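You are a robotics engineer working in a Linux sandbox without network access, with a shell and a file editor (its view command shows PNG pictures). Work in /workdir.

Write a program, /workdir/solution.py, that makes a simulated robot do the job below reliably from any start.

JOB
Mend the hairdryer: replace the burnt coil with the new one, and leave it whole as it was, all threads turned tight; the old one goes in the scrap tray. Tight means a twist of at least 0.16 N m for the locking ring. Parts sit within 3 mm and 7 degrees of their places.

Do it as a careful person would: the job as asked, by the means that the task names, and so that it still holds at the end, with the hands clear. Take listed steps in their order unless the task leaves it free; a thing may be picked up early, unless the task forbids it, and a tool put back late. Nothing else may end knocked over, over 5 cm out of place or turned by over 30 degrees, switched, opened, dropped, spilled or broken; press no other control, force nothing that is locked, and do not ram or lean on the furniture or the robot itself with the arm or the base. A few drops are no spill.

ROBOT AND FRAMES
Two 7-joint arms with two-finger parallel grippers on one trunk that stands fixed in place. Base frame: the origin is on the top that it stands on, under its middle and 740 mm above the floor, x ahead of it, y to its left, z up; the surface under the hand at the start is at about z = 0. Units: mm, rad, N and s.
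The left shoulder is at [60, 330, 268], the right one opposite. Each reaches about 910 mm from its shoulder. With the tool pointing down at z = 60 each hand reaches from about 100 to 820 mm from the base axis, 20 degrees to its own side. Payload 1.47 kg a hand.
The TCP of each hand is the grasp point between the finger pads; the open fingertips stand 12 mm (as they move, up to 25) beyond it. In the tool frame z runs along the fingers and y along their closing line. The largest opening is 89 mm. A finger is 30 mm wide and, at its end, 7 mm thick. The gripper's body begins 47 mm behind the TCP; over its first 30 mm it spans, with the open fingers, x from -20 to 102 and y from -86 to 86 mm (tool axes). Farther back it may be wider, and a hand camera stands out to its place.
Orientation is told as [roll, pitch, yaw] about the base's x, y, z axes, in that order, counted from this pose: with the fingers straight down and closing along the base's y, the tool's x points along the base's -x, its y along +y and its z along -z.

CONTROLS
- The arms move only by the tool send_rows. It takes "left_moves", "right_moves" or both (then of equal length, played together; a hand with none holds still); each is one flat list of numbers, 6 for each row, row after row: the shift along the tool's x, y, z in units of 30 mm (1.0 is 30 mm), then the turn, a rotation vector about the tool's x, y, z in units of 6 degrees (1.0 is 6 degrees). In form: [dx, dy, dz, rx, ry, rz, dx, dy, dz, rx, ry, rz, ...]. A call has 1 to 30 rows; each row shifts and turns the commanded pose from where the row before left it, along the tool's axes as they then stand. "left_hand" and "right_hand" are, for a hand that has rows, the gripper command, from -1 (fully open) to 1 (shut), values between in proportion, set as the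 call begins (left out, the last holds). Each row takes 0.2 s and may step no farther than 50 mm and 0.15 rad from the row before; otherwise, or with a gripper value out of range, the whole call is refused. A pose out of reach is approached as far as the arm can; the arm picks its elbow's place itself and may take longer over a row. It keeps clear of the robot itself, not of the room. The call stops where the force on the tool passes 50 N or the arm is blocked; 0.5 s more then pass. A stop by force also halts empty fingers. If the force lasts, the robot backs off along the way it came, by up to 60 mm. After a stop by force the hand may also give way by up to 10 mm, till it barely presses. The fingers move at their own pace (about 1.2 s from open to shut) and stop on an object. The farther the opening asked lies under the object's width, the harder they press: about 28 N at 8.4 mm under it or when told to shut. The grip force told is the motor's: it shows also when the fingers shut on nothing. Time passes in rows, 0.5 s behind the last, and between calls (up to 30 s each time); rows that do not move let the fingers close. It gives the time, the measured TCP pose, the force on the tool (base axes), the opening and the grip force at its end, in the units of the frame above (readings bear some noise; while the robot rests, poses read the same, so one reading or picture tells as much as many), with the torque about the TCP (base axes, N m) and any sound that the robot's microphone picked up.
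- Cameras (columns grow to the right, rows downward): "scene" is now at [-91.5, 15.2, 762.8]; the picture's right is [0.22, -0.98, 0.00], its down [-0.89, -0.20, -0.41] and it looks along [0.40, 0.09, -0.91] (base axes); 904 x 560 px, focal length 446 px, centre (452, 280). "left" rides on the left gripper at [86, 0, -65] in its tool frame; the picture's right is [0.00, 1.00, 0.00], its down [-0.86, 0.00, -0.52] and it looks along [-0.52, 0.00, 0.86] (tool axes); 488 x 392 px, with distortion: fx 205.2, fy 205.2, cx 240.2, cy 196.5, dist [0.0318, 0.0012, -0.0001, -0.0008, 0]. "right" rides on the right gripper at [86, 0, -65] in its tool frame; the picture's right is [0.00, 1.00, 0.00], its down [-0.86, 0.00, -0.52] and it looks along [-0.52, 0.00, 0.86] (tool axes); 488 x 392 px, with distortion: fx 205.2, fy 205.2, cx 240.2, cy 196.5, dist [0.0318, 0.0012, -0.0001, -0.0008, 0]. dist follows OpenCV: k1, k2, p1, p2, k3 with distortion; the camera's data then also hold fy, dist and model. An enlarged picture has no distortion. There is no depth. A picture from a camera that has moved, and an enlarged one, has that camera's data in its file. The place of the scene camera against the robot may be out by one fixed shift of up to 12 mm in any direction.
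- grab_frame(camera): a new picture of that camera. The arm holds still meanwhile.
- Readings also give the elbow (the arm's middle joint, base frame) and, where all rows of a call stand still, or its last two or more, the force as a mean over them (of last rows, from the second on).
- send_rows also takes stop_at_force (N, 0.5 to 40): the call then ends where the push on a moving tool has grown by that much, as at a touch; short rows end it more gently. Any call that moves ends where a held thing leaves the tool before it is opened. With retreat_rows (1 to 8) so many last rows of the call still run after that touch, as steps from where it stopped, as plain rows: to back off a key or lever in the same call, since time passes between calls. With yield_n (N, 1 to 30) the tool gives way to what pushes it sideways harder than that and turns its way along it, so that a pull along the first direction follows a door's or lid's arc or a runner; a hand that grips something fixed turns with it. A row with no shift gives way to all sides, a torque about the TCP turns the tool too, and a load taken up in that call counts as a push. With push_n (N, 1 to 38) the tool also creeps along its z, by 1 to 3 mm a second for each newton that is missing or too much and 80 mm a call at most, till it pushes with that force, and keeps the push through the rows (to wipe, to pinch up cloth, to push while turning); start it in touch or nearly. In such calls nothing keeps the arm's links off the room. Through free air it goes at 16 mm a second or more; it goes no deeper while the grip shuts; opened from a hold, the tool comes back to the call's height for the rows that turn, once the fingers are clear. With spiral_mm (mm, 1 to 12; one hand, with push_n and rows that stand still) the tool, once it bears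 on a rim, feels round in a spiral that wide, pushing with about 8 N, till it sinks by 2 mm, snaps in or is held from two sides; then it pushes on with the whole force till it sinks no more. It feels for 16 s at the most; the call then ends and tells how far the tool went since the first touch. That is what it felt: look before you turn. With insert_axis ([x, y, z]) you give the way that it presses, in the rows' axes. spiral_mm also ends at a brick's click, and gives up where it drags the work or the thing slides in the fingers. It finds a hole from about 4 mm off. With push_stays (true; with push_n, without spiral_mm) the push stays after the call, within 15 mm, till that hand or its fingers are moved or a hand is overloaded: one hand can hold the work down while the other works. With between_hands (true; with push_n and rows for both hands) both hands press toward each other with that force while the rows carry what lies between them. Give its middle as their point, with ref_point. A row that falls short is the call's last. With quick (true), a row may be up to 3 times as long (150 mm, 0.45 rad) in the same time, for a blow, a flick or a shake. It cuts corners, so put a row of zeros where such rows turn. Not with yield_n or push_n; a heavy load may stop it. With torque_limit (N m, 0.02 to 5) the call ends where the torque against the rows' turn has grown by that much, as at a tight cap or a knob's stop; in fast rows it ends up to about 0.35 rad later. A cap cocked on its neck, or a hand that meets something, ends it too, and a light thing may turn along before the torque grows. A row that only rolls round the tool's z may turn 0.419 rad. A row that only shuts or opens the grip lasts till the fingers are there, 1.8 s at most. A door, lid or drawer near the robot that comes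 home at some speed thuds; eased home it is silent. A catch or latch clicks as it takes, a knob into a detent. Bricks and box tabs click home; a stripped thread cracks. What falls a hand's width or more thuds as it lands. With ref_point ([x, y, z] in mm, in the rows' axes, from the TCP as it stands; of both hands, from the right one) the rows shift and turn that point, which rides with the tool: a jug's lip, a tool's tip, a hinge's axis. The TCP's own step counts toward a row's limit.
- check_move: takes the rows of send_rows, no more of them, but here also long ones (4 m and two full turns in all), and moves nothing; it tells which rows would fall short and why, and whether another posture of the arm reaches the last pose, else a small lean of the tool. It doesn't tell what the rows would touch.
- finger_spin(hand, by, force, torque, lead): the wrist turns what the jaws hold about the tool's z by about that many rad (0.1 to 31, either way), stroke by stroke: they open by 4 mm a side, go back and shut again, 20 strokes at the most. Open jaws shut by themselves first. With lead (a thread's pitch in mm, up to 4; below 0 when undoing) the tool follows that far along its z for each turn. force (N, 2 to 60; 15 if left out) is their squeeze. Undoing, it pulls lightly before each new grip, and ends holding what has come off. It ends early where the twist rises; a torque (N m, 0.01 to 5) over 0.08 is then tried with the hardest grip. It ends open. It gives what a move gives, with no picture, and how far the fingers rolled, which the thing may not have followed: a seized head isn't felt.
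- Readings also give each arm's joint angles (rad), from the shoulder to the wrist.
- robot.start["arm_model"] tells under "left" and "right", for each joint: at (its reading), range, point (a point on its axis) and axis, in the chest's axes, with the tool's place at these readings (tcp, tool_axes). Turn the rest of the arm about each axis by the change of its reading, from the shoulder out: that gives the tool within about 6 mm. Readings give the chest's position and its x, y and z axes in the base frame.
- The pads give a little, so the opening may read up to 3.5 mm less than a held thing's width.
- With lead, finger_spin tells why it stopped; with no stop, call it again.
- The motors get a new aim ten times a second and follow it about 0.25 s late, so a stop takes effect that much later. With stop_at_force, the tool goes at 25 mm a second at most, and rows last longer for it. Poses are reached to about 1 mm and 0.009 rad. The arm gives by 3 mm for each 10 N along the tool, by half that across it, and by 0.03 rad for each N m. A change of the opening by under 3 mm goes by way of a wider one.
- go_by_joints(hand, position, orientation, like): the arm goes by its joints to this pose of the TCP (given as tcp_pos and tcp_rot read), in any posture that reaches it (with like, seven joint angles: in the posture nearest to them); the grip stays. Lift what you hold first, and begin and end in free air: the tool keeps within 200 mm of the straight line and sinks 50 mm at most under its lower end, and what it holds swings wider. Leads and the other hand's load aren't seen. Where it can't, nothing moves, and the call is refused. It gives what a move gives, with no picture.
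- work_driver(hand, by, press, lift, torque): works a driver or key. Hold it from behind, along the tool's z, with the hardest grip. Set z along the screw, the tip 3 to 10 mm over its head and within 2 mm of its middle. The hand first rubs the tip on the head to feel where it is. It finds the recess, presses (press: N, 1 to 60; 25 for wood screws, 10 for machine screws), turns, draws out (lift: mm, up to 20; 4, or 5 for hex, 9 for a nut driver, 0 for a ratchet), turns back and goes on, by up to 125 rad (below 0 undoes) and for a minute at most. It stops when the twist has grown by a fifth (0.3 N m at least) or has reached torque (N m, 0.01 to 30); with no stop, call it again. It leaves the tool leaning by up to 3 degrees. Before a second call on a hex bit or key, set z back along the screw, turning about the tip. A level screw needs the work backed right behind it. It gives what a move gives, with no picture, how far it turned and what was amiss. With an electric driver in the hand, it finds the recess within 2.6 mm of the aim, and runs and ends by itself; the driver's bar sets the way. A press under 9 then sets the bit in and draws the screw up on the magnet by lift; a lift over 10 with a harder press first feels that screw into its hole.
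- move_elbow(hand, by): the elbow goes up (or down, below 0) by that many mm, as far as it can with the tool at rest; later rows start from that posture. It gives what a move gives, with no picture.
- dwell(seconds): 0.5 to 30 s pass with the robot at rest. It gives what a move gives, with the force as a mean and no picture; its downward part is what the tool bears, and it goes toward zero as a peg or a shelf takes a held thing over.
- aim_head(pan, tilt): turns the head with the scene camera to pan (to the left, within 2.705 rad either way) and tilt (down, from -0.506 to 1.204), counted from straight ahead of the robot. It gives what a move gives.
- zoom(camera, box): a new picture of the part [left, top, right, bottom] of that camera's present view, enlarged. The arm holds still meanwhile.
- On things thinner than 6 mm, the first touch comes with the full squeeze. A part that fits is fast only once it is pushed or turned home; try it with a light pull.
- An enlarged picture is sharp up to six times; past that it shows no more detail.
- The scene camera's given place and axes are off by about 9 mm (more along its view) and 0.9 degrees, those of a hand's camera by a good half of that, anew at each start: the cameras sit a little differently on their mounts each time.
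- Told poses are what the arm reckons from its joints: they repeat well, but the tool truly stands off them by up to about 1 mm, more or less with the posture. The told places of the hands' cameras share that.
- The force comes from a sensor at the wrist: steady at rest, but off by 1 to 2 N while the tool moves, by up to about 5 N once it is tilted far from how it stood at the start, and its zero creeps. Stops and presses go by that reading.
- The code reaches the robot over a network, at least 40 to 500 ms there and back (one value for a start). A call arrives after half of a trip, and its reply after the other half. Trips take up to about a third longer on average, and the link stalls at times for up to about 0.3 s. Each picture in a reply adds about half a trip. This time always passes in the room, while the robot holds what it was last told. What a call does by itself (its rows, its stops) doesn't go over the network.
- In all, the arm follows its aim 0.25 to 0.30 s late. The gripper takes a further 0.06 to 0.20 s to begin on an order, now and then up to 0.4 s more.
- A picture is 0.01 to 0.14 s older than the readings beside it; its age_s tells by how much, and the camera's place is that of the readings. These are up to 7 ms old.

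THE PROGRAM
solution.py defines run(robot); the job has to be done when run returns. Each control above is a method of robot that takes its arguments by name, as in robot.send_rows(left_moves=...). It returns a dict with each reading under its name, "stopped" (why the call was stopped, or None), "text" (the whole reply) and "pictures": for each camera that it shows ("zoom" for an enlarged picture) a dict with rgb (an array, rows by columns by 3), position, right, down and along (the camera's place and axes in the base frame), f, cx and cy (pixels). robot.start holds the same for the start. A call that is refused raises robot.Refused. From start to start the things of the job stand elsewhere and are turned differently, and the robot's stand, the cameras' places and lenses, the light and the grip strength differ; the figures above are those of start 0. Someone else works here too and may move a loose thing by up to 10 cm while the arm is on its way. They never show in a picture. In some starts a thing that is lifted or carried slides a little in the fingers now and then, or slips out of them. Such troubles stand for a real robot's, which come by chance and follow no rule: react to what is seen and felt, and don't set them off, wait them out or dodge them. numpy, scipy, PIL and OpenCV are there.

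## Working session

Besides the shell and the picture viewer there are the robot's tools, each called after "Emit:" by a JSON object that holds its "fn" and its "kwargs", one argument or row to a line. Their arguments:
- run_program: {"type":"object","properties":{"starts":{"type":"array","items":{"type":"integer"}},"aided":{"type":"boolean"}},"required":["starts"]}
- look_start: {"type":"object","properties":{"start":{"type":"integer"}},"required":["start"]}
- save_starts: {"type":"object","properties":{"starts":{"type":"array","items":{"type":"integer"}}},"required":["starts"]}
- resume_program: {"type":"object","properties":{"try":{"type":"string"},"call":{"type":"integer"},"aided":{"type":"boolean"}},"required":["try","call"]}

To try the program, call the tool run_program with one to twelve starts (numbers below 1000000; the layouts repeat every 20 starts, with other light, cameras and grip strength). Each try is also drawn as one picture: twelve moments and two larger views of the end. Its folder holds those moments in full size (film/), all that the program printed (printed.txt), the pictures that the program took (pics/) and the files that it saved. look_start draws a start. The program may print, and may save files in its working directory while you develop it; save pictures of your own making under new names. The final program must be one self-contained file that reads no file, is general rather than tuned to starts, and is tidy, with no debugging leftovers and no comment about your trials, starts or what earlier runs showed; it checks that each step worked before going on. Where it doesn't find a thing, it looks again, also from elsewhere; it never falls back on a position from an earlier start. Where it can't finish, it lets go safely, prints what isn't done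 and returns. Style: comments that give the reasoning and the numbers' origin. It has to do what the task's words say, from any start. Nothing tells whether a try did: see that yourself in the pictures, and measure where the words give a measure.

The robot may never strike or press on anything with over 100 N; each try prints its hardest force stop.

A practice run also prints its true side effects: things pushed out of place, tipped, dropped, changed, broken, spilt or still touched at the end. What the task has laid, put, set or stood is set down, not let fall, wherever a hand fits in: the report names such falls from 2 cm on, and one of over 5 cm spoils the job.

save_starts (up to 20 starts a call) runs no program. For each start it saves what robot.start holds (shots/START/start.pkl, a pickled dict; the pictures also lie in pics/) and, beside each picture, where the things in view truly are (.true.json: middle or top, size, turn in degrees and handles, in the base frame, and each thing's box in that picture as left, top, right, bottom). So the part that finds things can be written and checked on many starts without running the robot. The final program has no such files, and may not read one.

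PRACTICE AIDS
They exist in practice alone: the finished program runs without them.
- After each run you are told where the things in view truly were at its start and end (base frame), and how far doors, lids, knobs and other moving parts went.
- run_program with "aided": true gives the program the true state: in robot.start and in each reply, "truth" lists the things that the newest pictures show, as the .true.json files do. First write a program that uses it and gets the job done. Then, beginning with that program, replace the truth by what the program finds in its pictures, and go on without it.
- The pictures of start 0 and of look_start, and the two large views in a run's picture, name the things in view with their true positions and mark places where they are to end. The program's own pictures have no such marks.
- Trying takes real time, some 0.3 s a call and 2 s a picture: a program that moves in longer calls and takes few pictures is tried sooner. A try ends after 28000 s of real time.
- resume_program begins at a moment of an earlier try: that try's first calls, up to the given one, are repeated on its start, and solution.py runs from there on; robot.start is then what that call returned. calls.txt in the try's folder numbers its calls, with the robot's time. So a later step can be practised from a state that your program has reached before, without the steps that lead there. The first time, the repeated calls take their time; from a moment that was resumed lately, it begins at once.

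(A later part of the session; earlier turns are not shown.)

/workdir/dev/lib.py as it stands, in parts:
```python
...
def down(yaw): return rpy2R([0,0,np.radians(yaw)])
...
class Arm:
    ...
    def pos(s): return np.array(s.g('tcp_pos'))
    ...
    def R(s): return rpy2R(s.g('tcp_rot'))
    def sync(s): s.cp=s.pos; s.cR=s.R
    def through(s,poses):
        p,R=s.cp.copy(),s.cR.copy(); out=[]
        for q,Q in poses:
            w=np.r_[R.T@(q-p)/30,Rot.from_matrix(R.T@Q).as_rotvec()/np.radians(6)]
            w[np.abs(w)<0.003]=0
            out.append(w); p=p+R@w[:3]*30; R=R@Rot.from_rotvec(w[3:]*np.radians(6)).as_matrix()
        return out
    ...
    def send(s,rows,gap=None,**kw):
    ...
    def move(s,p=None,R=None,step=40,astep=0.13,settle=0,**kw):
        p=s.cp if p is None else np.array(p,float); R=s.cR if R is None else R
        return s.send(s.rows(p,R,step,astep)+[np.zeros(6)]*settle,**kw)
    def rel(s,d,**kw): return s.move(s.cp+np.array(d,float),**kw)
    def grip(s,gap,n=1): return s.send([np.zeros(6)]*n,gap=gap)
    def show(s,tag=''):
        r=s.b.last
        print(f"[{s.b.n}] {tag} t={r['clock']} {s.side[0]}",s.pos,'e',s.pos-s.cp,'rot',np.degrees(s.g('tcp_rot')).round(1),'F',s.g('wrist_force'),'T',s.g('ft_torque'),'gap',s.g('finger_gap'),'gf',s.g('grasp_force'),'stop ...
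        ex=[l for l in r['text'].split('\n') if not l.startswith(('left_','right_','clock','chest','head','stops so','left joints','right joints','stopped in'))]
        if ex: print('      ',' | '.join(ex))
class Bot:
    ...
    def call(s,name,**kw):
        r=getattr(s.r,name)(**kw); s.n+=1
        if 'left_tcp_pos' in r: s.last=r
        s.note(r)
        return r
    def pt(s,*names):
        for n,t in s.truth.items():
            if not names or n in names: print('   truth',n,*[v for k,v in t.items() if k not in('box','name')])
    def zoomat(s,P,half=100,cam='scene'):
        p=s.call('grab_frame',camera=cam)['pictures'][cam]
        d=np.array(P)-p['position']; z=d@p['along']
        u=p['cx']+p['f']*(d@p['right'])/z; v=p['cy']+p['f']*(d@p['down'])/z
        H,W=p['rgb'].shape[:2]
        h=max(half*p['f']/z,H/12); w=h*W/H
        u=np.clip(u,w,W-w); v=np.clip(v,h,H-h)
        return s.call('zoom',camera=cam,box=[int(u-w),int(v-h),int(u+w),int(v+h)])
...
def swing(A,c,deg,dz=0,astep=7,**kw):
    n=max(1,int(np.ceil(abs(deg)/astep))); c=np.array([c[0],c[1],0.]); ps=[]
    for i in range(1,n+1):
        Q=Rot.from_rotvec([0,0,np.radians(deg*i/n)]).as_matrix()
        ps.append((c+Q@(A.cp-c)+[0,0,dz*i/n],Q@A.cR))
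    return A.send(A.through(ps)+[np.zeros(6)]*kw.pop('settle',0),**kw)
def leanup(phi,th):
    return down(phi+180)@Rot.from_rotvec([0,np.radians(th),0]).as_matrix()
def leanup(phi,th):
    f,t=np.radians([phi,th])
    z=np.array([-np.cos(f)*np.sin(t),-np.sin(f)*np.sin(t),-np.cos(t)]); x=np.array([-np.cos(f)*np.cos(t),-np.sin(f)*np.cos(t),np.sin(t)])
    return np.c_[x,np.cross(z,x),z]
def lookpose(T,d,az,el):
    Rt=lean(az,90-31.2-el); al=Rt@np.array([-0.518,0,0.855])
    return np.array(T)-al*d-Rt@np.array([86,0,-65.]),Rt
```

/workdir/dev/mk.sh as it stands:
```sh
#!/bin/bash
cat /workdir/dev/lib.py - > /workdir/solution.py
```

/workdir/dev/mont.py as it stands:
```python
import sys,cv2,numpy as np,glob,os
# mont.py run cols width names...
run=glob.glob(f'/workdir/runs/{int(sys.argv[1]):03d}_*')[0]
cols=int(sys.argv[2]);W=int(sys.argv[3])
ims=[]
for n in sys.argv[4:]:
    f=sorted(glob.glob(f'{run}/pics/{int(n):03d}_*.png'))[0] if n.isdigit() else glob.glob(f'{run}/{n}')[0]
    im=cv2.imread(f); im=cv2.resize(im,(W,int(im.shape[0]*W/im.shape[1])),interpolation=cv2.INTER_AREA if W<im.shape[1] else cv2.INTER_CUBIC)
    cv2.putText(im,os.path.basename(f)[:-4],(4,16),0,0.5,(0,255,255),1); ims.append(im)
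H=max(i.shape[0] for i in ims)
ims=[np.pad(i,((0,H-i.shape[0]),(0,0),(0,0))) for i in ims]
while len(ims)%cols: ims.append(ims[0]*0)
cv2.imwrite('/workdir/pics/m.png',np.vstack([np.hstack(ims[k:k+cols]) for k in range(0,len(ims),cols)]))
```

```bash
cd /workdir; d=$(ls -d runs/* | tail -1); cat $d/log.txt; ls $d/pics/ | grep png | tr '\n' ' '
```

```text
[6]  t=15.2 l [356.9 175.1  81.1] e [ 0.24 -0.33  0.56] rot [ 0.  52.1 20.1] F [0.4, 0.1, -0.4] T [-0.01, 0.04, 0.02] gap 76.0 gf 0.1 stop None
[8] sw t=21.6 l [347.4 180.1  82. ] e [-0.15  0.34  0.73] rot [ -0.1  52.3 110.2] F [-1.1, 3.2, 1.4] T [0.03, 0.04, 0.06] gap 61.6 gf 16.3 stop None
   truth locking ring [350.0, 173.0, 74.0] [62.0, 62.0, 17.0] -45.0 0 [66.0, 83.0]
[13] sw t=31.8 l [347.3 179.7  82.6] e [-0.23 -0.15  0.61] rot [ -0.5  52.2 109.7] F [0.7, -0.3, 1.1] T [0.02, 0.01, 0.11] gap 61.6 gf 16.8 stop None
   truth locking ring [350.0, 173.0, 75.0] [62.0, 62.0, 17.0] 45.0 0 [67.0, 84.0]
[18] sw t=41.9 l [347.1 180.4  83.7] e [-0.41  0.47  0.98] rot [ -0.5  52.1 109.7] F [0.6, 0.5, 0.5] T [-0.01, 0.05, 0.05] gap 61.6 gf 16.6 stop None
   truth locking ring [350.0, 173.0, 76.0] [62.0, 62.0, 17.0] 135.0 0 [67.0, 84.0]
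[23] sw t=51.9 l [347.3 180.   84.4] e [-0.19 -0.01  0.97] rot [ -0.3  52.4 110.1] F [0.9, 0.3, 0.9] T [-0.04, 0.07, 0.04] gap 61.6 gf 16.1 stop None
   truth locking ring [350.0, 173.0, 77.0] [62.0, 62.0, 17.0] -135.0 0 [68.0, 85.0]
[28] sw t=61.8 l [347.3 180.3  85. ] e [-0.18  0.21  0.85] rot [ -0.4  52.3 109.9] F [-0.3, 2.9, 1.4] T [-0.02, 0.07, 0.07] gap 61.6 gf 16.6 stop None
   truth locking ring [350.0, 173.0, 77.0] [62.0, 62.0, 17.0] -45.0 0 [69.0, 86.0]
[33] sw t=72.0 l [346.9 180.6  86.1] e [-0.56  0.44  1.24] rot [ -0.2  52.2 110. ] F [-0.7, 2.5, 0.7] T [0.01, 0.05, 0.04] gap 61.6 gf 16.5 stop None
   truth locking ring [350.0, 173.0, 78.0] [62.0, 62.0, 17.0] 46.0 0 [70.0, 87.0]
[38] sw t=81.9 l [347.1 180.8  87.1] e [-0.34  0.57  1.53] rot [ -0.2  52.4 110.2] F [-3.3, 2.2, 2.3] T [-0.06, 0.06, -0.02] gap 61.1 gf 15.8 stop None
[39] pull t=83.4 l [347.1 180.7  87.1] e [-0.34  0.47 -0.97] rot [ -0.2  52.4 110.2] F [-1.6, 2.5, -4.9] T [0.02, 0.03, 0.03] gap 61.1 gf 16.4 stop None
   truth rear shell [350.0, 173.0, 114.0] [54.0, 54.0, 78.0] -135.0 0 [75.0, 153.0]
   truth locking ring [350.0, 173.0, 79.0] [62.0, 62.0, 17.0] 136.0 0 [70.0, 88.0]
   truth locking ring [350.0, 173.0, 79.0] [62.0, 62.0, 17.0] 136.0 0 [70.0, 87.0]
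[46] sw t=94.8 l [347.1 180.8  87.2] e [-0.33  0.51  0.93] rot [ -0.3  52.5 109.9] F [-3.9, 1.5, 3.0] T [-0.06, 0.03, 0.03] gap 61.1 gf 16.5 stop None
[47] pull t=96.3 l [347.1 180.8  87.2] e [-0.33  0.51 -1.57] rot [ -0.3  52.4 109.8] F [-1.8, 2.2, -5.4] T [-0.03, -0.01, 0.04] gap 61.1 gf 16.0 stop None
   truth rear shell [350.0, 173.0, 114.0] [54.0, 54.0, 78.0] -135.0 0 [75.0, 153.0]
   truth locking ring [350.0, 173.0, 80.0] [62.0, 62.0, 17.0] -134.0 0 [71.0, 88.0]
   truth locking ring [350.0, 173.0, 80.0] [62.0, 62.0, 17.0] -134.0 0 [71.0, 88.0]
[54] sw t=108.6 l [346.6 181.3  88. ] e [-0.82  0.95  1.03] rot [ -0.3  52.2 109.9] F [-4.5, 3.3, 3.4] T [-0.01, -0.02, 0.03] gap 61.1 gf 16.1 stop None
[55] pull t=110.0 l [346.5 181.2  88. ] e [-0.92  0.85 -1.47] rot [ -0.5  52.2 110. ] F [-0.6, 3.8, -6.7] T [0.02, 0.14, 0.03] gap 61.1 gf 15.7 stop None
   truth rear shell [350.0, 173.0, 114.0] [54.0, 54.0, 78.0] -135.0 0 [75.0, 153.0]
   truth locking ring [350.0, 173.0, 81.0] [62.0, 62.0, 17.0] -43.0 0 [72.0, 89.0]
   truth locking ring [350.0, 173.0, 81.0] [62.0, 62.0, 17.0] -43.0 0 [72.0, 89.0]
[64]  t=122.6 l [349.3 174.  230.5] e [-0.7  1.   0.5] rot [-0.7 -0.2 45. ] F [0.5, -0.4, -0.4] T [0.06, 0.07, 0.0] gap 88.8 gf 0.1 stop None
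[67]  t=124.7 l [349.5 172.9 141.1] e [-0.5 -0.1  1.1] rot [-0.7 -0.2 44.9] F [0.3, 0.0, -0.2] T [0.0, 0.03, 0.01] gap 88.8 gf 0.1 stop None
[68] shell t=126.9 l [349.6 172.9 141.2] e [-0.4 -0.1  1.2] rot [-0.7 -0.2 44.9] F [0.2, -0.2, 0.0] T [0.04, 0.02, 0.0] gap 49.9 gf 15.6 stop None
[69] up t=128.1 l [350.  173.3 143.8] e [0.  0.3 0.8] rot [-0.7 -0.1 45. ] F [0.3, 0.0, -0.3] T [-0.01, 0.1, 0.0] gap 49.9 gf 16.2 stop None
[70] up t=129.4 l [350.1 173.5 146.7] e [0.1 0.5 0.7] rot [-0.7 -0.1 44.9] F [0.0, -0.2, -0.6] T [0.03, 0.02, 0.0] gap 49.9 gf 16.6 stop None
[71] up t=130.6 l [349.5 173.4 148.1] e [-0.5  0.4 -0.9] rot [-0.6 -0.1 45. ] F [0.1, 0.2, -4.6] T [-0.01, 0.1, 0.0] gap 49.9 gf 16.4 stop None
[72] up t=131.8 l [349.4 173.5 148.2] e [-0.6  0.5 -3.8] rot [-0.6 -0.1 45. ] F [4.5, -1.7, -13.1] T [0.01, 0.07, 0.02] gap 49.9 gf 16.5 stop None
   truth rear shell [350.0, 174.0, 121.0] [54.0, 54.0, 78.0] -135.0 0 [82.0, 160.0]
   truth locking ring [350.0, 173.0, 81.0] [62.0, 62.0, 17.0] -43.0 0 [72.0, 89.0]
[75] up t=133.8 l [349.3 173.1 157.2] e [0. 0. 0.] rot [-0.6 -0.1 44.9] F [0.2, 0.2, -0.7] T [-0.03, 0.03, 0.0] gap 49.9 gf 16.5 stop stopped in row 3 (left hand): the force on the tool changed by as much as w
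   truth coil [91.0, 150.0, 27.0] [41.0, 41.0, 54.0] -108.0 0 [0.0, 54.0]
   truth rear shell [350.0, 173.0, 117.0] [54.0, 54.0, 78.0] -135.0 0 [78.0, 156.0]
   truth locking ring [350.0, 173.0, 81.0] [62.0, 62.0, 17.0] -43.0 0 [72.0, 89.0]
   truth scrap [235.0, -58.0, 4.0] [124.0, 104.0] -25.0
   truth leaflet [562.0, -34.0, 133.0] [420.0, 193.0, 265.0] -135.0 0 [0.0, 265.0]
   truth scrap tray [235.0, -58.0, 15.0] [130.0, 110.0, 30.0] -25.0 0 [0.0, 30.0]
   truth jam pot [385.0, 477.0, 18.0] [43.0, 43.0, 35.0] -149.0 0 [0.0, 35.0]
000_left.png 000_right.png 000_scene.png 013_right.png 019_right.png 026_right.png 033_right.png 039_right.png 046_right.png 053_right.png 056_right.png 063_right.png 066_right.png 073_right.png 076_right.png 083_right.png 084_zoom.png 093_right.png 094_zoom.png 096_right.png 097_zoom.png 
```

```bash
cd /workdir; sed -i 's/w=np.r_\[R.T@(q-p)\/30,Rot.from_matrix(R.T@Q).as_rotvec()\/np.radians(6)\]/w=np.r_[R.T@(q-p)\/30,Rot.from_matrix(R.T@Q).as_rotvec()\/np.radians(6)].round(3)/' dev/lib.py
dev/mk.sh <<'E'
def run(robot):
    b=Bot(robot,60); L,R=b.L,b.R
    c=np.array([350,173,0.])
    L.send([np.zeros(6)]*2); L.sync(); L.show()
    Rt=leanup(20,52)
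    P=np.array([c[0],c[1],75+6.75])-Rt[:,2]*9
    L.move(P,Rt,settle=2);L.show()
    for i in range(8):
        L.grip(56)
        swing(L,c,90,dz=0.75,astep=7,settle=2); L.show('sw')
        z=L.pos[2]
        L.rel([0,0,2.5],settle=3); L.show('pull'); b.call('grab_frame',camera='right'); b.pt('locking ring')
        if L.pos[2]-z>1.3: break
        L.rel([0,0,-2.5])
        L.grip(74)
        swing(L,c,-90,astep=8)
    L.rel([0,0,20],step=3,stop_at_force=8); L.show('up')
    b.zoomat([c[0],c[1],80],half=45,cam='right');b.pt('locking ring','rear shell')
E
```

```text
(no output)
```

Emit:
{"fn": "resume_program", "kwargs": {
  "try": "009_start1",
  "call": 60,
  "aided": true
}}

```text
start 1: the program ran to its end; ended at 153 s after 23 calls; force stops 0; side effects: hk ring is still touched; picture: runs/010_start1/film.png
truly, at the start (base frame, mm): coil middle [91.0, 150.0, 27.0], turned -108.0 degrees; rear shell middle [350.0, 173.0, 114.0], turned -135.0 degrees; locking ring middle [350.0, 173.0, 74.0], turned -135.0 degrees; scrap top [235.0, -58.0, 4.0], turned -25.0 degrees; leaflet middle [562.0, -34.0, 133.0], turned -135.0 degrees; scrap tray middle [235.0, -58.0, 15.0], turned -25.0 degrees; jam pot middle [385.0, 477.0, 18.0], turned -149.0 degrees
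truly, at the end (base frame, mm): coil middle [91.0, 150.0, 27.0], turned -108.0 degrees; rear shell middle [350.0, 173.0, 114.0], turned -135.0 degrees; locking ring middle [350.0, 173.0, 105.0], turned -133.0 degrees; scrap top [235.0, -58.0, 4.0], turned -25.0 degrees; scrap tray middle [235.0, -58.0, 15.0], turned -25.0 degrees; leaflet middle [562.0, -34.0, 133.0], turned -135.0 degrees; jam pot middle [385.0, 477.0, 18.0], turned -149.0 degrees
```

```bash
cd /workdir; d=$(ls -d runs/* | tail -1); cat $d/log.txt; ls $d/pics/ | grep png | tr '\n' ' '; tail -3 $d/calls.txt
```

```text
[61]  t=117.7 l [358.5 175.7  87.9] e [0. 0. 0.] rot [-1.1 51.3 19.6] F [0.9, 0.1, -0.7] T [-0.03, 0.11, 0.0] gap 73.6 gf 0.1 stop None
[62]  t=119.0 l [356.1 175.1  87.8] e [-0.56 -0.32  0.52] rot [ 0.3 52.1 19.9] F [0.9, 0.1, -0.7] T [-0.02, 0.1, 0.0] gap 73.6 gf 0.1 stop None
[64] sw t=124.4 l [347.6 179.3  88.5] e [ 0.04 -0.46  0.48] rot [  0.3  52.  109.8] F [-0.9, -1.5, 4.8] T [-0.01, 0.05, 0.05] gap 61.1 gf 16.4 stop None
[65] pull t=125.8 l [347.6 179.3  88.5] e [ 0.03 -0.44 -2.02] rot [  0.3  52.  110. ] F [3.0, -1.6, -5.0] T [-0.02, -0.1, 0.01] gap 61.1 gf 15.8 stop None
   truth locking ring [350.0, 173.0, 81.0] [62.0, 62.0, 17.0] 47.0 0 [73.0, 90.0]
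[71] sw t=136.5 l [347.5 179.9  88.8] e [-0.04  0.07  0.04] rot [  0.2  52.  110.1] F [0.6, 0.0, 0.5] T [-0.06, 0.03, 0.08] gap 61.1 gf 15.9 stop None
[72] pull t=137.9 l [347.5 179.8  88.8] e [-0.05 -0.02 -2.46] rot [  0.2  52.  110.1] F [2.8, 0.1, -5.7] T [-0.03, -0.06, 0.09] gap 61.1 gf 16.1 stop None
   truth locking ring [350.0, 173.0, 82.0] [62.0, 62.0, 17.0] 138.0 0 [73.0, 91.0]
[78] sw t=148.8 l [347.1 180.4  89.1] e [-0.44  0.52 -0.41] rot [  0.3  52.  109.7] F [-0.2, 0.1, 0.6] T [-0.05, 0.01, 0.06] gap 61.1 gf 16.3 stop None
[79] pull t=150.2 l [347.2 180.4  91.2] e [-0.35  0.54 -0.81] rot [  0.2  52.  109.7] F [0.1, 0.4, 0.1] T [-0.01, 0.04, 0.03] gap 61.1 gf 16.0 stop None
   truth locking ring [350.0, 174.0, 85.0] [62.0, 62.0, 17.0] -133.0 0 [76.0, 93.0]
[81] up t=152.5 l [347.5 180.4 110.9] e [-0.05  0.54 -1.09] rot [  0.2  52.  109.6] F [-0.2, 0.4, 0.6] T [0.05, 0.03, 0.06] gap 61.1 gf 16.3 stop None
   truth rear shell [350.0, 173.0, 114.0] [54.0, 54.0, 78.0] -135.0 0 [75.0, 153.0]
   truth locking ring [350.0, 173.0, 105.0] [62.0, 62.0, 17.0] -133.0 0 [96.0, 113.0]
086_right.png 094_right.png 103_right.png 105_right.png 106_zoom.png 81 152.5 s send_rows
82 152.6 s grab_frame
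83 152.8 s zoom
```

```bash
cd /workdir; dev/mk.sh <<'E'
def run(robot):
    b=Bot(robot,79); L,R=b.L,b.R
    c=np.array([350,173,0.])
    L.rel([0,0,-1.5])
    L.grip(89)
    L.move(L.cp-L.cR[:,2]*70); L.rel([0,0,120]); L.move([c[0],c[1],230],down(45)); L.sync()
    b.call('grab_frame',camera='right'); b.pt('locking ring','rear shell')
    L.move([c[0],c[1],140],down(45),settle=2); L.show()
    L.grip(40); L.show('shell')
    L.rel([0,0,15],step=5,stop_at_force=15,settle=2); L.show('up')
    L.rel([0,0,85],step=20,settle=2); L.show('up')
    b.zoomat([c[0],c[1],140],half=90,cam='right'); b.pt()
    S=c+np.array([260,260,0])/2**.5
    L.move([S[0],S[1],240])
    L.move([S[0],S[1],90])
    L.move([S[0],S[1],55],step=3,stop_at_force=4); L.show('set')
    b.call('grab_frame',camera='left'); b.pt('locking ring','rear shell')
    L.grip(89); L.rel([0,0,170])
    b.zoomat([S[0],S[1],40],half=70,cam='left'); b.pt('locking ring','rear shell')
    b.zoomat([c[0],c[1],110],half=50,cam='right')
    L.move([c[0],c[1],200])
    b.zoomat([c[0],c[1],130],half=40,cam='left'); b.pt()
    p,Rt=lookpose([c[0],c[1],110],170,60,10)
    R.move(p,Rt)
    b.zoomat([c[0],c[1],105],half=50,cam='right')
E
```

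```text
(no output)
```

Emit:
{"fn": "resume_program", "kwargs": {
  "try": "010_start1",
  "call": 79,
  "aided": true
}}

```text
start 1: the program ran to its end; ended at 183 s after 28 calls; force stops 0; side effects: none; picture: runs/011_start1/film.png
truly, at the start (base frame, mm): coil middle [91.0, 150.0, 27.0], turned -108.0 degrees; rear shell middle [350.0, 173.0, 114.0], turned -135.0 degrees; locking ring middle [350.0, 173.0, 74.0], turned -135.0 degrees; scrap top [235.0, -58.0, 4.0], turned -25.0 degrees; leaflet middle [562.0, -34.0, 133.0], turned -135.0 degrees; scrap tray middle [235.0, -58.0, 15.0], turned -25.0 degrees; jam pot middle [385.0, 477.0, 18.0], turned -149.0 degrees
truly, at the end (base frame, mm): coil middle [91.0, 150.0, 27.0], turned -108.0 degrees; heat shield middle [350.0, 173.0, 77.0], turned -135.0 degrees; fan motor middle [350.0, 173.0, 123.0], turned -135.0 degrees; fan wheel middle [350.0, 173.0, 138.0], turned -135.0 degrees; rear shell middle [533.0, 357.0, 39.0], turned -135.0 degrees; locking ring middle [533.0, 357.0, 9.0], turned -133.0 degrees; scrap top [235.0, -58.0, 4.0], turned -25.0 degrees; scrap tray middle [235.0, -58.0, 15.0], turned -25.0 degrees; leaflet middle [562.0, -34.0, 133.0], turned -135.0 degrees; jam pot middle [385.0, 477.0, 18.0], turned -149.0 degrees
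```

```bash
cd /workdir; d=$(ls -d runs/* | tail -1); cat $d/log.txt; ls $d/pics/ | grep png | tr '\n' ' '; tail -3 $d/calls.txt; python3 dev/mont.py 11 3 600 $(ls $d/pics | grep zoom.png | cut -c1-3)
```

```text
   truth rear shell [350.0, 173.0, 114.0] [54.0, 54.0, 78.0] -135.0 0 [75.0, 153.0]
   truth locking ring [350.0, 173.0, 83.0] [62.0, 62.0, 17.0] -133.0 0 [74.0, 91.0]
[86]  t=159.6 l [349.4 173.2 139.8] e [-0.63  0.17 -0.2 ] rot [ 0.3  0.1 45.2] F [-0.2, 0.0, -0.1] T [0.0, -0.04, 0.01] gap 88.3 gf 0.1 stop None
[87] shell t=161.2 l [349.4 173.2 140. ] e [-0.63  0.17 -0.  ] rot [ 0.3  0.1 44.8] F [-0.2, -0.1, 0.1] T [0.01, 0.0, 0.0] gap 49.9 gf 26.7 stop None
[88] up t=162.9 l [349.3 173.3 154.5] e [-0.73  0.27 -0.5 ] rot [ 0.3  0.1 44.8] F [0.3, -0.1, -0.5] T [0.02, 0.04, 0.0] gap 49.9 gf 25.8 stop None
[89] up t=165.0 l [349.3 173.3 240. ] e [-0.73  0.26  0.01] rot [ 0.3  0.1 44.8] F [0.7, -0.2, -0.5] T [0.03, 0.09, 0.0] gap 49.9 gf 25.8 stop None
   truth coil [91.0, 150.0, 27.0] [41.0, 41.0, 54.0] -108.0 0 [0.0, 54.0]
   truth rear shell [350.0, 174.0, 214.0] [54.0, 54.0, 78.0] -135.0 0 [175.0, 253.0]
   truth locking ring [350.0, 173.0, 174.0] [62.0, 62.0, 17.0] -133.0 0 [165.0, 182.0]
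   truth scrap [235.0, -58.0, 4.0] [124.0, 104.0] -25.0
   truth scrap tray [235.0, -58.0, 15.0] [130.0, 110.0, 30.0] -25.0 0 [0.0, 30.0]
   truth leaflet [562.0, -34.0, 133.0] [420.0, 193.0, 265.0] -135.0 0 [0.0, 265.0]
   truth jam pot [385.0, 477.0, 18.0] [43.0, 43.0, 35.0] -149.0 0 [0.0, 35.0]
   truth heat shield [350.0, 173.0, 77.0] [41.0, 41.0, 55.0] -135.0 0 [49.0, 104.0]
   truth fan motor [350.0, 173.0, 123.0] [41.0, 41.0, 46.0] -135.0 0 [100.0, 146.0]
   truth fan wheel [350.0, 173.0, 138.0] [38.0, 37.0, 15.0] -135.0 0 [130.0, 145.0]
[94] set t=172.4 l [532.8 356.2  64.8] e [0. 0. 0.] rot [ 0.3  0.1 44.8] F [0.1, 0.3, 0.2] T [-0.05, 0.02, 0.01] gap 49.9 gf 25.8 stop stopped in row 11 (left hand): the force on the tool changed by as much as 
   truth rear shell [533.0, 357.0, 39.0] [54.0, 54.0, 78.0] -135.0 0 [0.0, 78.0]
   truth locking ring [533.0, 357.0, 9.0] [62.0, 62.0, 17.0] -133.0 0 [0.0, 17.0]
   truth rear shell [533.0, 357.0, 39.0] [54.0, 54.0, 78.0] -135.0 0 [0.0, 78.0]
   truth locking ring [533.0, 357.0, 9.0] [62.0, 62.0, 17.0] -133.0 0 [0.0, 17.0]
   truth coil [91.0, 150.0, 27.0] [41.0, 41.0, 54.0] -108.0 0 [0.0, 54.0]
   truth rear shell [533.0, 357.0, 39.0] [54.0, 54.0, 78.0] -135.0 0 [0.0, 78.0]
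   truth locking ring [533.0, 357.0, 9.0] [62.0, 62.0, 17.0] -133.0 0 [0.0, 17.0]
   truth scrap [235.0, -58.0, 4.0] [124.0, 104.0] -25.0
   truth scrap tray [235.0, -58.0, 15.0] [130.0, 110.0, 30.0] -25.0 0 [0.0, 30.0]
   truth leaflet [562.0, -34.0, 133.0] [420.0, 193.0, 265.0] -135.0 0 [0.0, 265.0]
   truth jam pot [385.0, 477.0, 18.0] [43.0, 43.0, 35.0] -149.0 0 [0.0, 35.0]
   truth heat shield [350.0, 173.0, 77.0] [41.0, 41.0, 55.0] -135.0 0 [49.0, 104.0]
   truth fan motor [350.0, 173.0, 123.0] [41.0, 41.0, 46.0] -135.0 0 [100.0, 146.0]
   truth fan wheel [350.0, 173.0, 138.0] [38.0, 37.0, 15.0] -135.0 0 [130.0, 145.0]
110_right.png 116_right.png 117_zoom.png 122_left.png 125_left.png 126_zoom.png 127_right.png 128_zoom.png 130_left.png 131_zoom.png 134_right.png 135_zoom.png 105 182.1 s send_rows
106 182.2 s grab_frame
107 182.4 s zoom
```

View /workdir/pics/m.png

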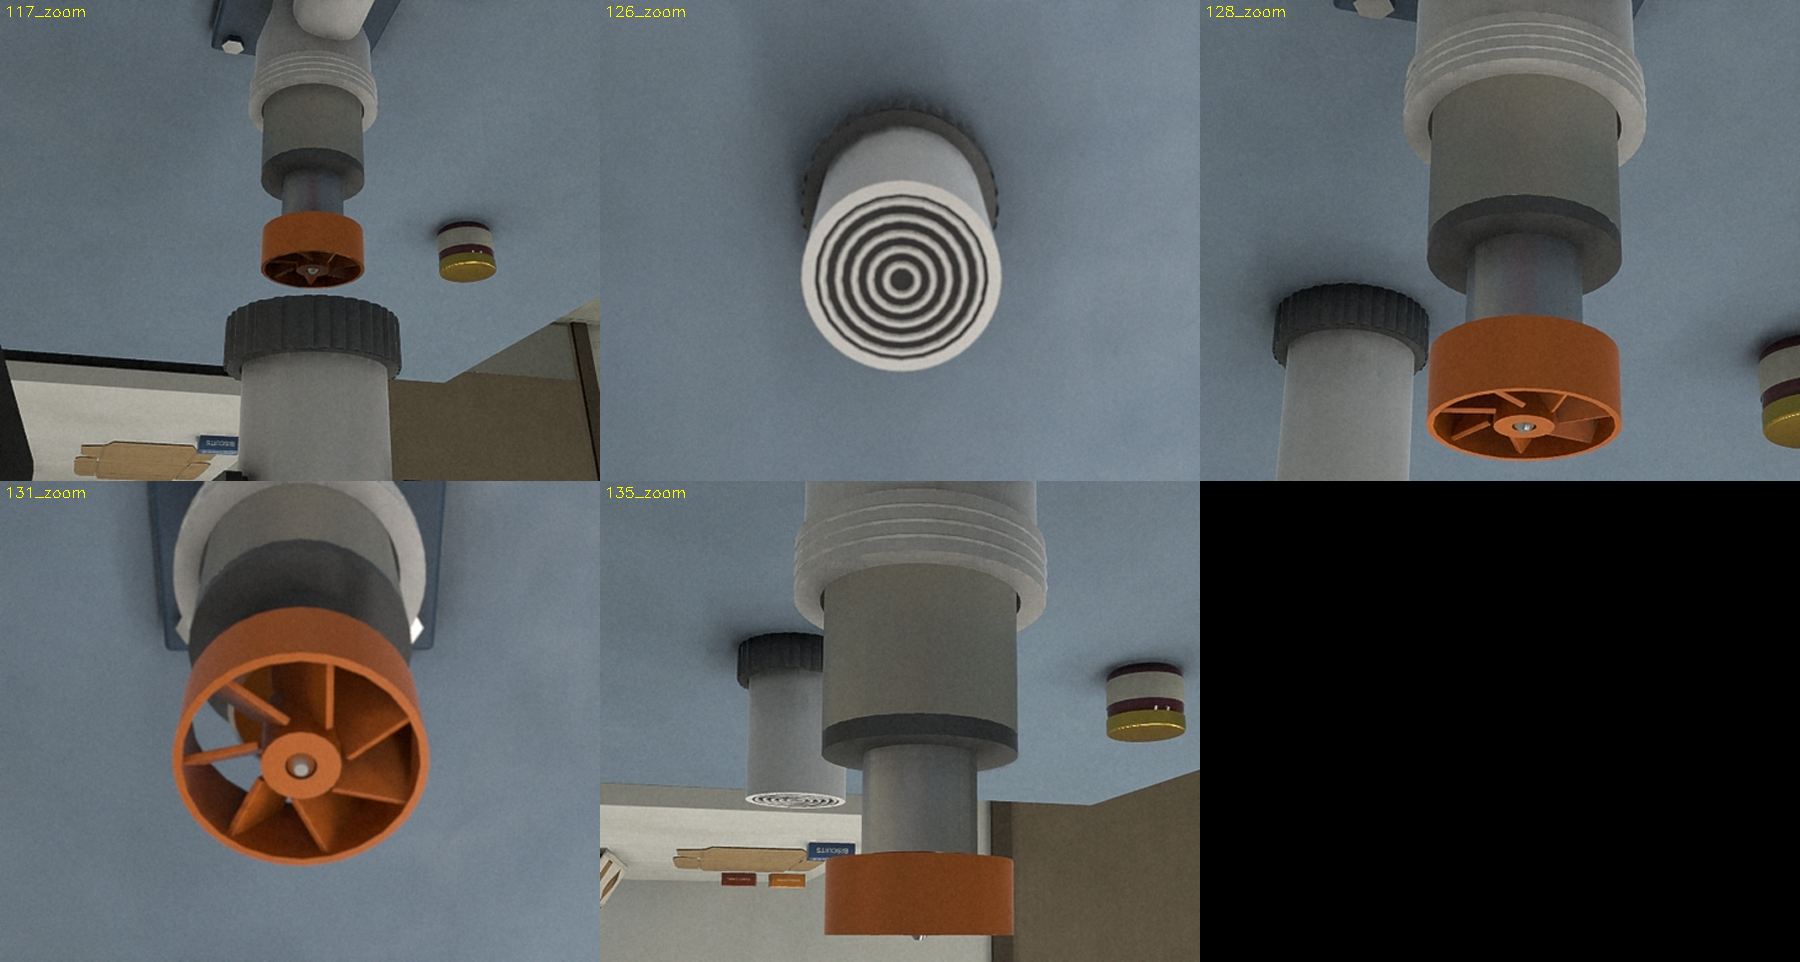

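```bash
cd /workdir; dev/mk.sh <<'E'
def run(robot):
    b=Bot(robot,107); L,R=b.L,b.R
    c=np.array([350,173,0.])
    L.grip(66)
    L.move([c[0],c[1],107],down(45),step=15,settle=2); L.show()
    L.grip(30); L.show('shield')
    b.zoomat([c[0],c[1],105],half=50,cam='right')
    L.rel([0,0,15],step=3,stop_at_force=15,settle=2); L.show('up')
    L.rel([0,0,55],step=10,settle=2); L.show('up')
    b.zoomat([c[0],c[1],105],half=50,cam='right'); b.pt('heat shield','fan motor','fan wheel','burnt coil')
    S=c+np.array([150,150,0])/2**.5
    L.move([S[0],S[1],177],step=20)
    L.move([S[0],S[1],70])
    L.move([S[0],S[1],50],step=3,stop_at_force=3); L.show('set')
    L.grip(66); L.rel([0,0,130])
    b.zoomat([S[0],S[1],50],half=70,cam='left'); b.pt('heat shield','fan motor','fan wheel')
    L.move([c[0],c[1],170])
    b.zoomat([c[0],c[1],95],half=35,cam='left'); b.pt('burnt coil')
    L.move([c[0],c[1],105],settle=2)
    L.grip(22); L.show('coil')
    b.zoomat([c[0],c[1],95],half=40,cam='right');b.pt('burnt coil')
    for i in range(4):
        L.rel([0,0,2],step=3,stop_at_force=25,settle=2); L.show('up')
    L.rel([0,0,42],step=5,stop_at_force=25,settle=2); L.show('up')
    b.zoomat([c[0],c[1],105],half=50,cam='right');b.pt('burnt coil')
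    L.move([c[0]-60,c[1]+60,170])
    p,Rt=lookpose([c[0],c[1],50],200,60,80)
    R.rel([0,0,120]); R.move(p,Rt)
    b.zoomat([c[0],c[1],50],half=35,cam='right')
E
```

```text
(no output)
```

Emit:
{"fn": "resume_program", "kwargs": {
  "try": "011_start1",
  "call": 107,
  "aided": true
}}

```text
start 1: the program ran to its end; ended at 227 s after 35 calls; force stops 0; side effects: hk motor is still touched; picture: runs/012_start1/film.png
truly, at the start (base frame, mm): coil middle [91.0, 150.0, 27.0], turned -108.0 degrees; rear shell middle [350.0, 173.0, 114.0], turned -135.0 degrees; locking ring middle [350.0, 173.0, 74.0], turned -135.0 degrees; scrap top [235.0, -58.0, 4.0], turned -25.0 degrees; leaflet middle [562.0, -34.0, 133.0], turned -135.0 degrees; scrap tray middle [235.0, -58.0, 15.0], turned -25.0 degrees; jam pot middle [385.0, 477.0, 18.0], turned -149.0 degrees
truly, at the end (base frame, mm): coil middle [91.0, 150.0, 27.0], turned -108.0 degrees; heat shield middle [350.0, 172.0, 77.0], turned -134.0 degrees; fan motor middle [293.0, 242.0, 149.0], turned -134.0 degrees; fan wheel middle [454.0, 268.0, 18.0], turned -122.0 degrees; rear shell middle [533.0, 357.0, 39.0], turned -135.0 degrees; locking ring middle [533.0, 357.0, 9.0], turned -133.0 degrees; burnt coil middle [349.0, 173.0, 72.0], turned -135.0 degrees; scrap top [235.0, -58.0, 4.0], turned -25.0 degrees; jam pot middle [385.0, 477.0, 18.0], turned -149.0 degrees; scrap tray middle [235.0, -58.0, 15.0], turned -25.0 degrees; leaflet middle [562.0, -34.0, 133.0], turned -135.0 degrees
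```

```bash
cd /workdir; d=$(ls -d runs/* | tail -1); cat $d/log.txt; tail -3 $d/calls.txt; python3 dev/mont.py 12 4 450 $(ls $d/pics | grep zoom.png | cut -c1-3)
```

```text
[109]  t=186.0 l [355.3 158.7 132.6] e [  5.31 -14.31  25.61] rot [-3.   4.8 43.9] F [0.7, 9.1, 19.8] T [-2.05, 1.27, -0.51] gap 65.9 gf 0.1 stop None
[110] shield t=188.2 l [352.6 163.3 136.2] e [ 2.61 -9.71 29.21] rot [-1.4  3.9 44.8] F [-9.2, 21.1, 34.4] T [-0.97, 1.3, -0.19] gap 37.1 gf 21.6 stop None
[113] up t=190.7 l [353.2 162.6 140. ] e [  3.21 -10.41  18.01] rot [-2.1  3.6 44.5] F [3.8, 11.6, 6.0] T [-1.26, 0.66, -0.35] gap 37.1 gf 21.8 stop None
[114] up t=192.9 l [346.8 174.1 171.2] e [-3.19  1.09 -5.78] rot [ 0.8 -1.9 45.2] F [16.2, 20.0, -39.1] T [1.68, -1.25, 0.04] gap 37.1 gf 22.2 stop None
   truth heat shield [348.0, 174.0, 77.0] [41.0, 41.0, 55.0] -135.0 0 [49.0, 104.0]
   truth fan motor [349.0, 173.0, 123.0] [41.0, 41.0, 46.0] -135.0 0 [100.0, 146.0]
   truth fan wheel [351.0, 178.0, 175.0] [38.0, 37.0, 15.0] -134.0 8 [163.0, 186.0]
[119] set t=200.4 l [456.8 264.   63. ] e [  0.75 -15.08  13.01] rot [-1.2  1.1 44.6] F [0.6, 0.0, -0.3] T [-0.01, 0.09, 0.0] gap 37.1 gf 21.6 stop None
   truth heat shield [348.0, 174.0, 77.0] [41.0, 41.0, 55.0] -135.0 0 [49.0, 104.0]
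   truth fan motor [349.0, 173.0, 123.0] [41.0, 41.0, 46.0] -135.0 0 [100.0, 146.0]
   truth fan wheel [454.0, 268.0, 18.0] [38.0, 37.0, 15.0] -122.0 90 [0.0, 37.0]
   truth burnt coil [349.0, 173.0, 72.0] [41.0, 41.0, 54.0] -135.0 0 [45.0, 99.0]
[128] coil t=212.8 l [350.8 166.8 134.1] e [ 0.81 -6.21 29.09] rot [-0.6  3.7 45.4] F [-9.0, 27.7, 34.8] T [-0.68, 1.64, 0.07] gap 26.9 gf 13.3 stop None
   truth burnt coil [350.0, 173.0, 72.0] [41.0, 41.0, 54.0] -135.0 0 [45.0, 99.0]
[131] up t=214.5 l [350.9 166.6 134.5] e [ 0.91 -6.41 27.48] rot [-0.7  3.7 45.3] F [-6.9, 26.4, 30.6] T [-0.69, 1.59, 0.06] gap 25.9 gf 11.3 stop None
[132] up t=215.7 l [350.8 166.6 134.7] e [ 0.81 -6.41 25.67] rot [-0.7  3.6 45.3] F [-5.8, 25.5, 27.9] T [-0.63, 1.54, 0.04] gap 25.9 gf 10.8 stop None
[133] up t=217.0 l [351.  166.5 135.2] e [ 1.01 -6.51 24.16] rot [-0.8  3.6 45.3] F [-4.0, 24.9, 23.6] T [-0.72, 1.44, 0.03] gap 25.3 gf 9.7 stop None
[134] up t=218.7 l [352.  166.2 136.2] e [ 2.01 -6.81 23.15] rot [-0.9  3.5 45.1] F [0.2, 23.0, 18.0] T [-0.81, 1.24, -0.07] gap 25.3 gf 9.7 stop None
[135] up t=221.4 l [348.4 168.1 157.3] e [0. 0. 0.] rot [-0.4  1.  44.9] F [0.4, 0.4, -1.0] T [0.0, 0.01, 0.0] gap 24.0 gf 7.0 stop stopped in row 10 (left hand): the force on the tool changed by as much as 
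   truth burnt coil [349.0, 173.0, 72.0] [41.0, 41.0, 54.0] -135.0 0 [45.0, 99.0]
140 226.4 s send_rows
141 226.6 s grab_frame
142 226.8 s zoom
```

View /workdir/pics/m.png

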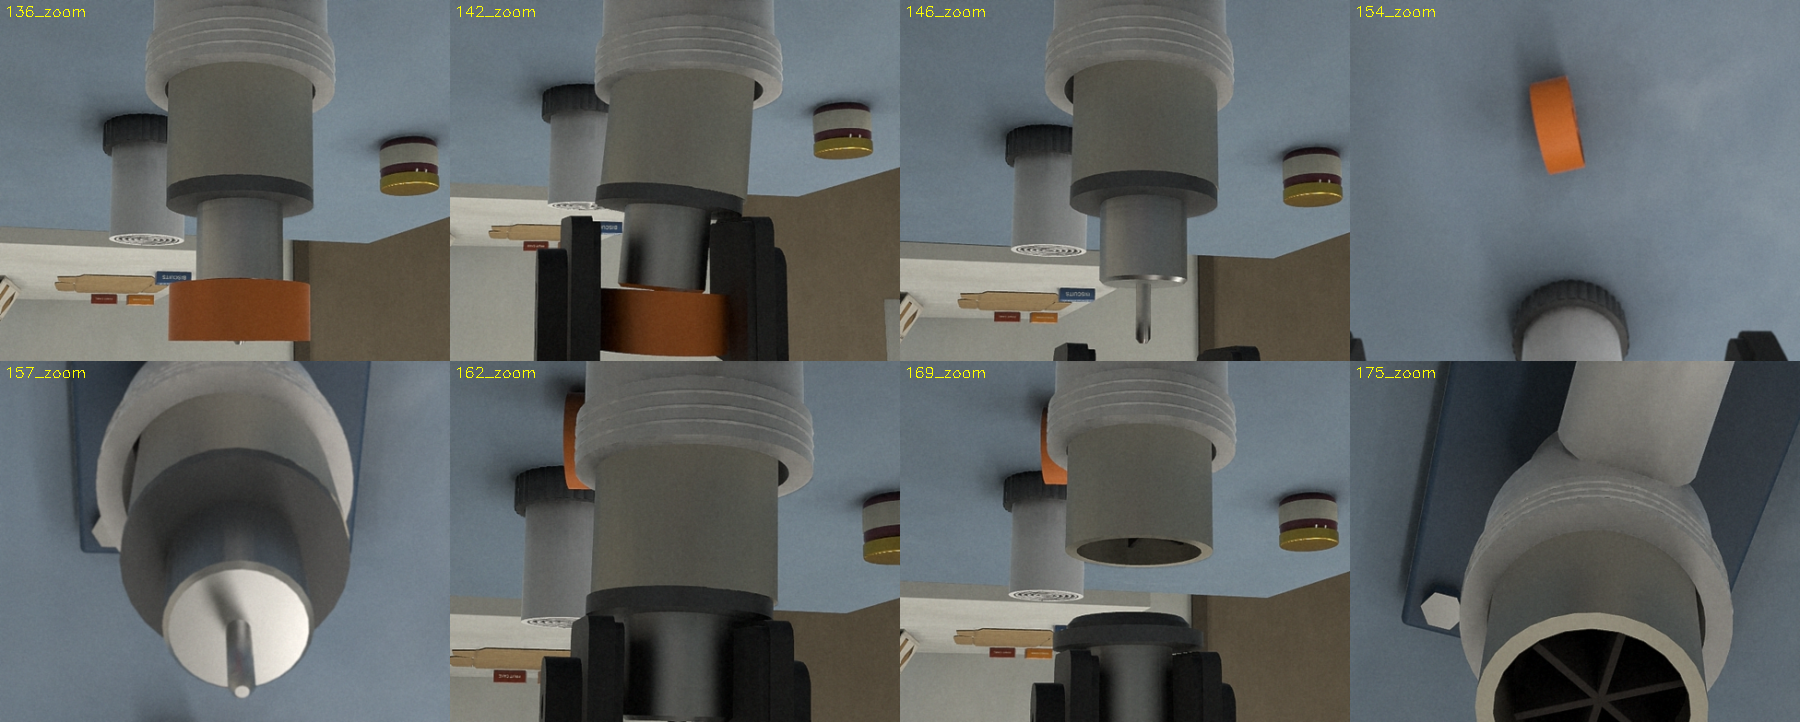

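```bash
cd /workdir; dev/mk.sh <<'E'
def run(robot):
    b=Bot(robot,107); L,R=b.L,b.R
    c=np.array([350,173,0.])
    p,Rt=lookpose([c[0],c[1],100],290,70,20)
    R.move(p,Rt); R.show()
    L.grip(66); L.show()
    L.move([c[0],c[1],107],down(45),step=15,settle=2,stop_at_force=5); L.show()
    L.grip(30); L.show('shield')
    b.zoomat([c[0],c[1],105],half=50,cam='right')
    L.rel([0,0,15],step=3,stop_at_force=15,settle=2); L.show('up')
    L.rel([0,0,55],step=10,settle=2); L.show('up')
    b.zoomat([c[0],c[1],105],half=50,cam='right'); b.pt('heat shield','fan motor','fan wheel','burnt coil')
    S=c+np.array([150,150,0])/2**.5
    L.move([S[0],S[1],177],step=20)
    L.move([S[0],S[1],70])
    L.move([S[0],S[1],50],step=3,stop_at_force=3); L.show('set')
    L.grip(66); L.rel([0,0,130])
    b.zoomat([S[0],S[1],50],half=70,cam='left'); b.pt('heat shield','fan motor','fan wheel')
    L.move([c[0],c[1],170])
    b.zoomat([c[0],c[1],95],half=35,cam='left'); b.pt('burnt coil')
    L.move([c[0],c[1],104],settle=2,stop_at_force=5)
    L.grip(22); L.show('coil')
    b.zoomat([c[0],c[1],95],half=40,cam='right');b.pt('burnt coil')
    for i in range(4):
        L.rel([0,0,2],step=3,stop_at_force=25,settle=2); L.show('up')
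    L.rel([0,0,42],step=5,stop_at_force=25,settle=2); L.show('up')
    b.zoomat([c[0],c[1],105],half=50,cam='right');b.pt('burnt coil')
    L.move([c[0]+20,c[1]+200,200])
    p,Rt=lookpose([c[0],c[1],50],200,60,80)
    R.rel([0,0,120]); R.move(p,Rt)
    b.zoomat([c[0],c[1],50],half=35,cam='right')
E
```

```text
(no output)
```

Emit:
{"fn": "resume_program", "kwargs": {
  "try": "011_start1",
  "call": 107,
  "aided": true
}}

```text
start 1: the program ran to its end; ended at 229 s after 36 calls; force stops 0; side effects: hk burnt is still touched; picture: runs/013_start1/film.png
truly, at the start (base frame, mm): coil middle [91.0, 150.0, 27.0], turned -108.0 degrees; rear shell middle [350.0, 173.0, 114.0], turned -135.0 degrees; locking ring middle [350.0, 173.0, 74.0], turned -135.0 degrees; scrap top [235.0, -58.0, 4.0], turned -25.0 degrees; leaflet middle [562.0, -34.0, 133.0], turned -135.0 degrees; scrap tray middle [235.0, -58.0, 15.0], turned -25.0 degrees; jam pot middle [385.0, 477.0, 18.0], turned -149.0 degrees
truly, at the end (base frame, mm): coil middle [91.0, 150.0, 27.0], turned -108.0 degrees; heat shield middle [461.0, 274.0, 28.0], turned -135.0 degrees; fan motor middle [461.0, 274.0, 74.0], turned -135.0 degrees; fan wheel middle [461.0, 274.0, 89.0], turned -135.0 degrees; rear shell middle [533.0, 357.0, 39.0], turned -135.0 degrees; locking ring middle [533.0, 357.0, 9.0], turned -133.0 degrees; burnt coil middle [371.0, 372.0, 168.0], turned -134.0 degrees; scrap top [235.0, -58.0, 4.0], turned -25.0 degrees; jam pot middle [385.0, 477.0, 18.0], turned -149.0 degrees; leaflet middle [562.0, -34.0, 133.0], turned -135.0 degrees; scrap tray middle [235.0, -58.0, 15.0], turned -25.0 degrees
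```

```bash
cd /workdir; d=$(ls -d runs/* | tail -1); cat $d/log.txt; tail -3 $d/calls.txt; python3 dev/mont.py 13 4 450 $(ls $d/pics | grep zoom.png | cut -c1-3 | tail -7)
```

```text
[108]  t=184.0 r [300.5  21.4 194.5] e [ 6.83  3.18 -7.84] rot [  0.3 -35.9  68.4] F [-1.4, 0.1, -0.7] T [0.04, -0.21, -0.13] gap 88.8 gf 0.0 stop None
[109]  t=185.2 l [350.5 173.1 198.9] e [  0.4 -11.6  14.8] rot [ 0.3  0.1 44.8] F [0.4, -0.2, -0.3] T [0.03, 0.04, 0.0] gap 65.9 gf 0.1 stop None
[110]  t=189.4 l [350.1 159.6 122.4] e [  0.1  -13.41  15.41] rot [-1.3  1.1 44.8] F [0.0, 0.2, 0.0] T [-0.04, 0.0, 0.0] gap 65.9 gf 0.1 stop None
[111] shield t=191.1 l [346.4 163.1 121.9] e [-3.6  -9.91 14.91] rot [-0.1  1.2 45.1] F [-7.9, 8.1, 4.9] T [0.34, 0.36, 0.09] gap 41.6 gf 28.2 stop None
[114] up t=193.6 l [347.  162.2 134.3] e [ -3.   -10.81  12.31] rot [-0.2  1.3 45. ] F [-3.5, 5.2, -2.4] T [0.19, 0.29, 0.06] gap 41.6 gf 27.7 stop None
[115] up t=195.8 l [349.8 161.6 192.5] e [ -0.2  -11.41  15.52] rot [-1.3  1.1 44.8] F [-0.3, 0.1, -0.8] T [-0.02, -0.04, 0.01] gap 41.6 gf 27.8 stop None
   truth heat shield [356.0, 169.0, 149.0] [41.0, 41.0, 55.0] -135.0 5 [120.0, 178.0]
   truth fan motor [358.0, 167.0, 195.0] [41.0, 41.0, 46.0] -135.0 5 [171.0, 220.0]
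   truth fan wheel [358.0, 167.0, 210.0] [38.0, 37.0, 15.0] -135.0 5 [201.0, 219.0]
   truth burnt coil [351.0, 173.0, 72.0] [41.0, 41.0, 54.0] -134.0 0 [45.0, 99.0]
[120] set t=203.0 l [457.4 264.4  72.8] e [0. 0. 0.] rot [-1.3  1.1 44.8] F [0.7, -0.1, -0.1] T [0.03, 0.04, 0.01] gap 41.6 gf 28.1 stop stopped in row 5 (left hand): the force on the tool changed by as much as w
   truth heat shield [461.0, 274.0, 28.0] [41.0, 41.0, 55.0] -135.0 0 [0.0, 55.0]
   truth fan motor [461.0, 274.0, 74.0] [41.0, 41.0, 46.0] -135.0 0 [51.0, 97.0]
   truth fan wheel [461.0, 274.0, 89.0] [38.0, 37.0, 15.0] -135.0 0 [81.0, 96.0]
   truth burnt coil [351.0, 173.0, 72.0] [41.0, 41.0, 54.0] -134.0 0 [45.0, 99.0]
[129] coil t=213.6 l [349.8 173.1 104.4] e [-0.2   0.11  0.39] rot [-1.1  1.1 44.7] F [0.3, -0.1, 0.2] T [0.03, 0.03, 0.0] gap 32.3 gf 25.3 stop None
   truth burnt coil [350.0, 173.0, 72.0] [41.0, 41.0, 54.0] -134.0 0 [45.0, 99.0]
[132] up t=215.3 l [349.7 173.2 106.4] e [-0.3   0.15  0.39] rot [-1.1  1.1 44.7] F [0.5, 0.2, -0.7] T [-0.04, 0.05, 0.01] gap 32.3 gf 25.1 stop None
[133] up t=216.5 l [349.7 173.3 108.2] e [-0.29  0.19  0.18] rot [-1.1  1.1 44.7] F [0.3, -0.1, -0.6] T [0.02, 0.03, 0.01] gap 32.3 gf 25.5 stop None
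[134] up t=217.8 l [349.7 173.  109.9] e [-0.29 -0.17 -0.13] rot [-1.1  1.1 44.7] F [0.5, -0.2, -0.6] T [0.01, 0.07, 0.0] gap 32.3 gf 26.3 stop None
[135] up t=219.1 l [349.7 173.1 112.7] e [-0.28 -0.13  0.66] rot [-1.1  1.1 44.7] F [0.5, 0.0, -0.5] T [-0.01, 0.06, 0.0] gap 32.3 gf 25.6 stop None
[136] up t=222.0 l [350.  173.  154.4] e [ 0.03 -0.23  0.37] rot [-1.1  1.1 44.7] F [0.3, -0.3, -0.6] T [0.04, 0.04, 0.01] gap 32.3 gf 25.5 stop None
   truth burnt coil [350.0, 173.0, 122.0] [41.0, 41.0, 54.0] -134.0 0 [95.0, 149.0]
141 228.3 s send_rows
142 228.5 s grab_frame
143 228.7 s zoom
```

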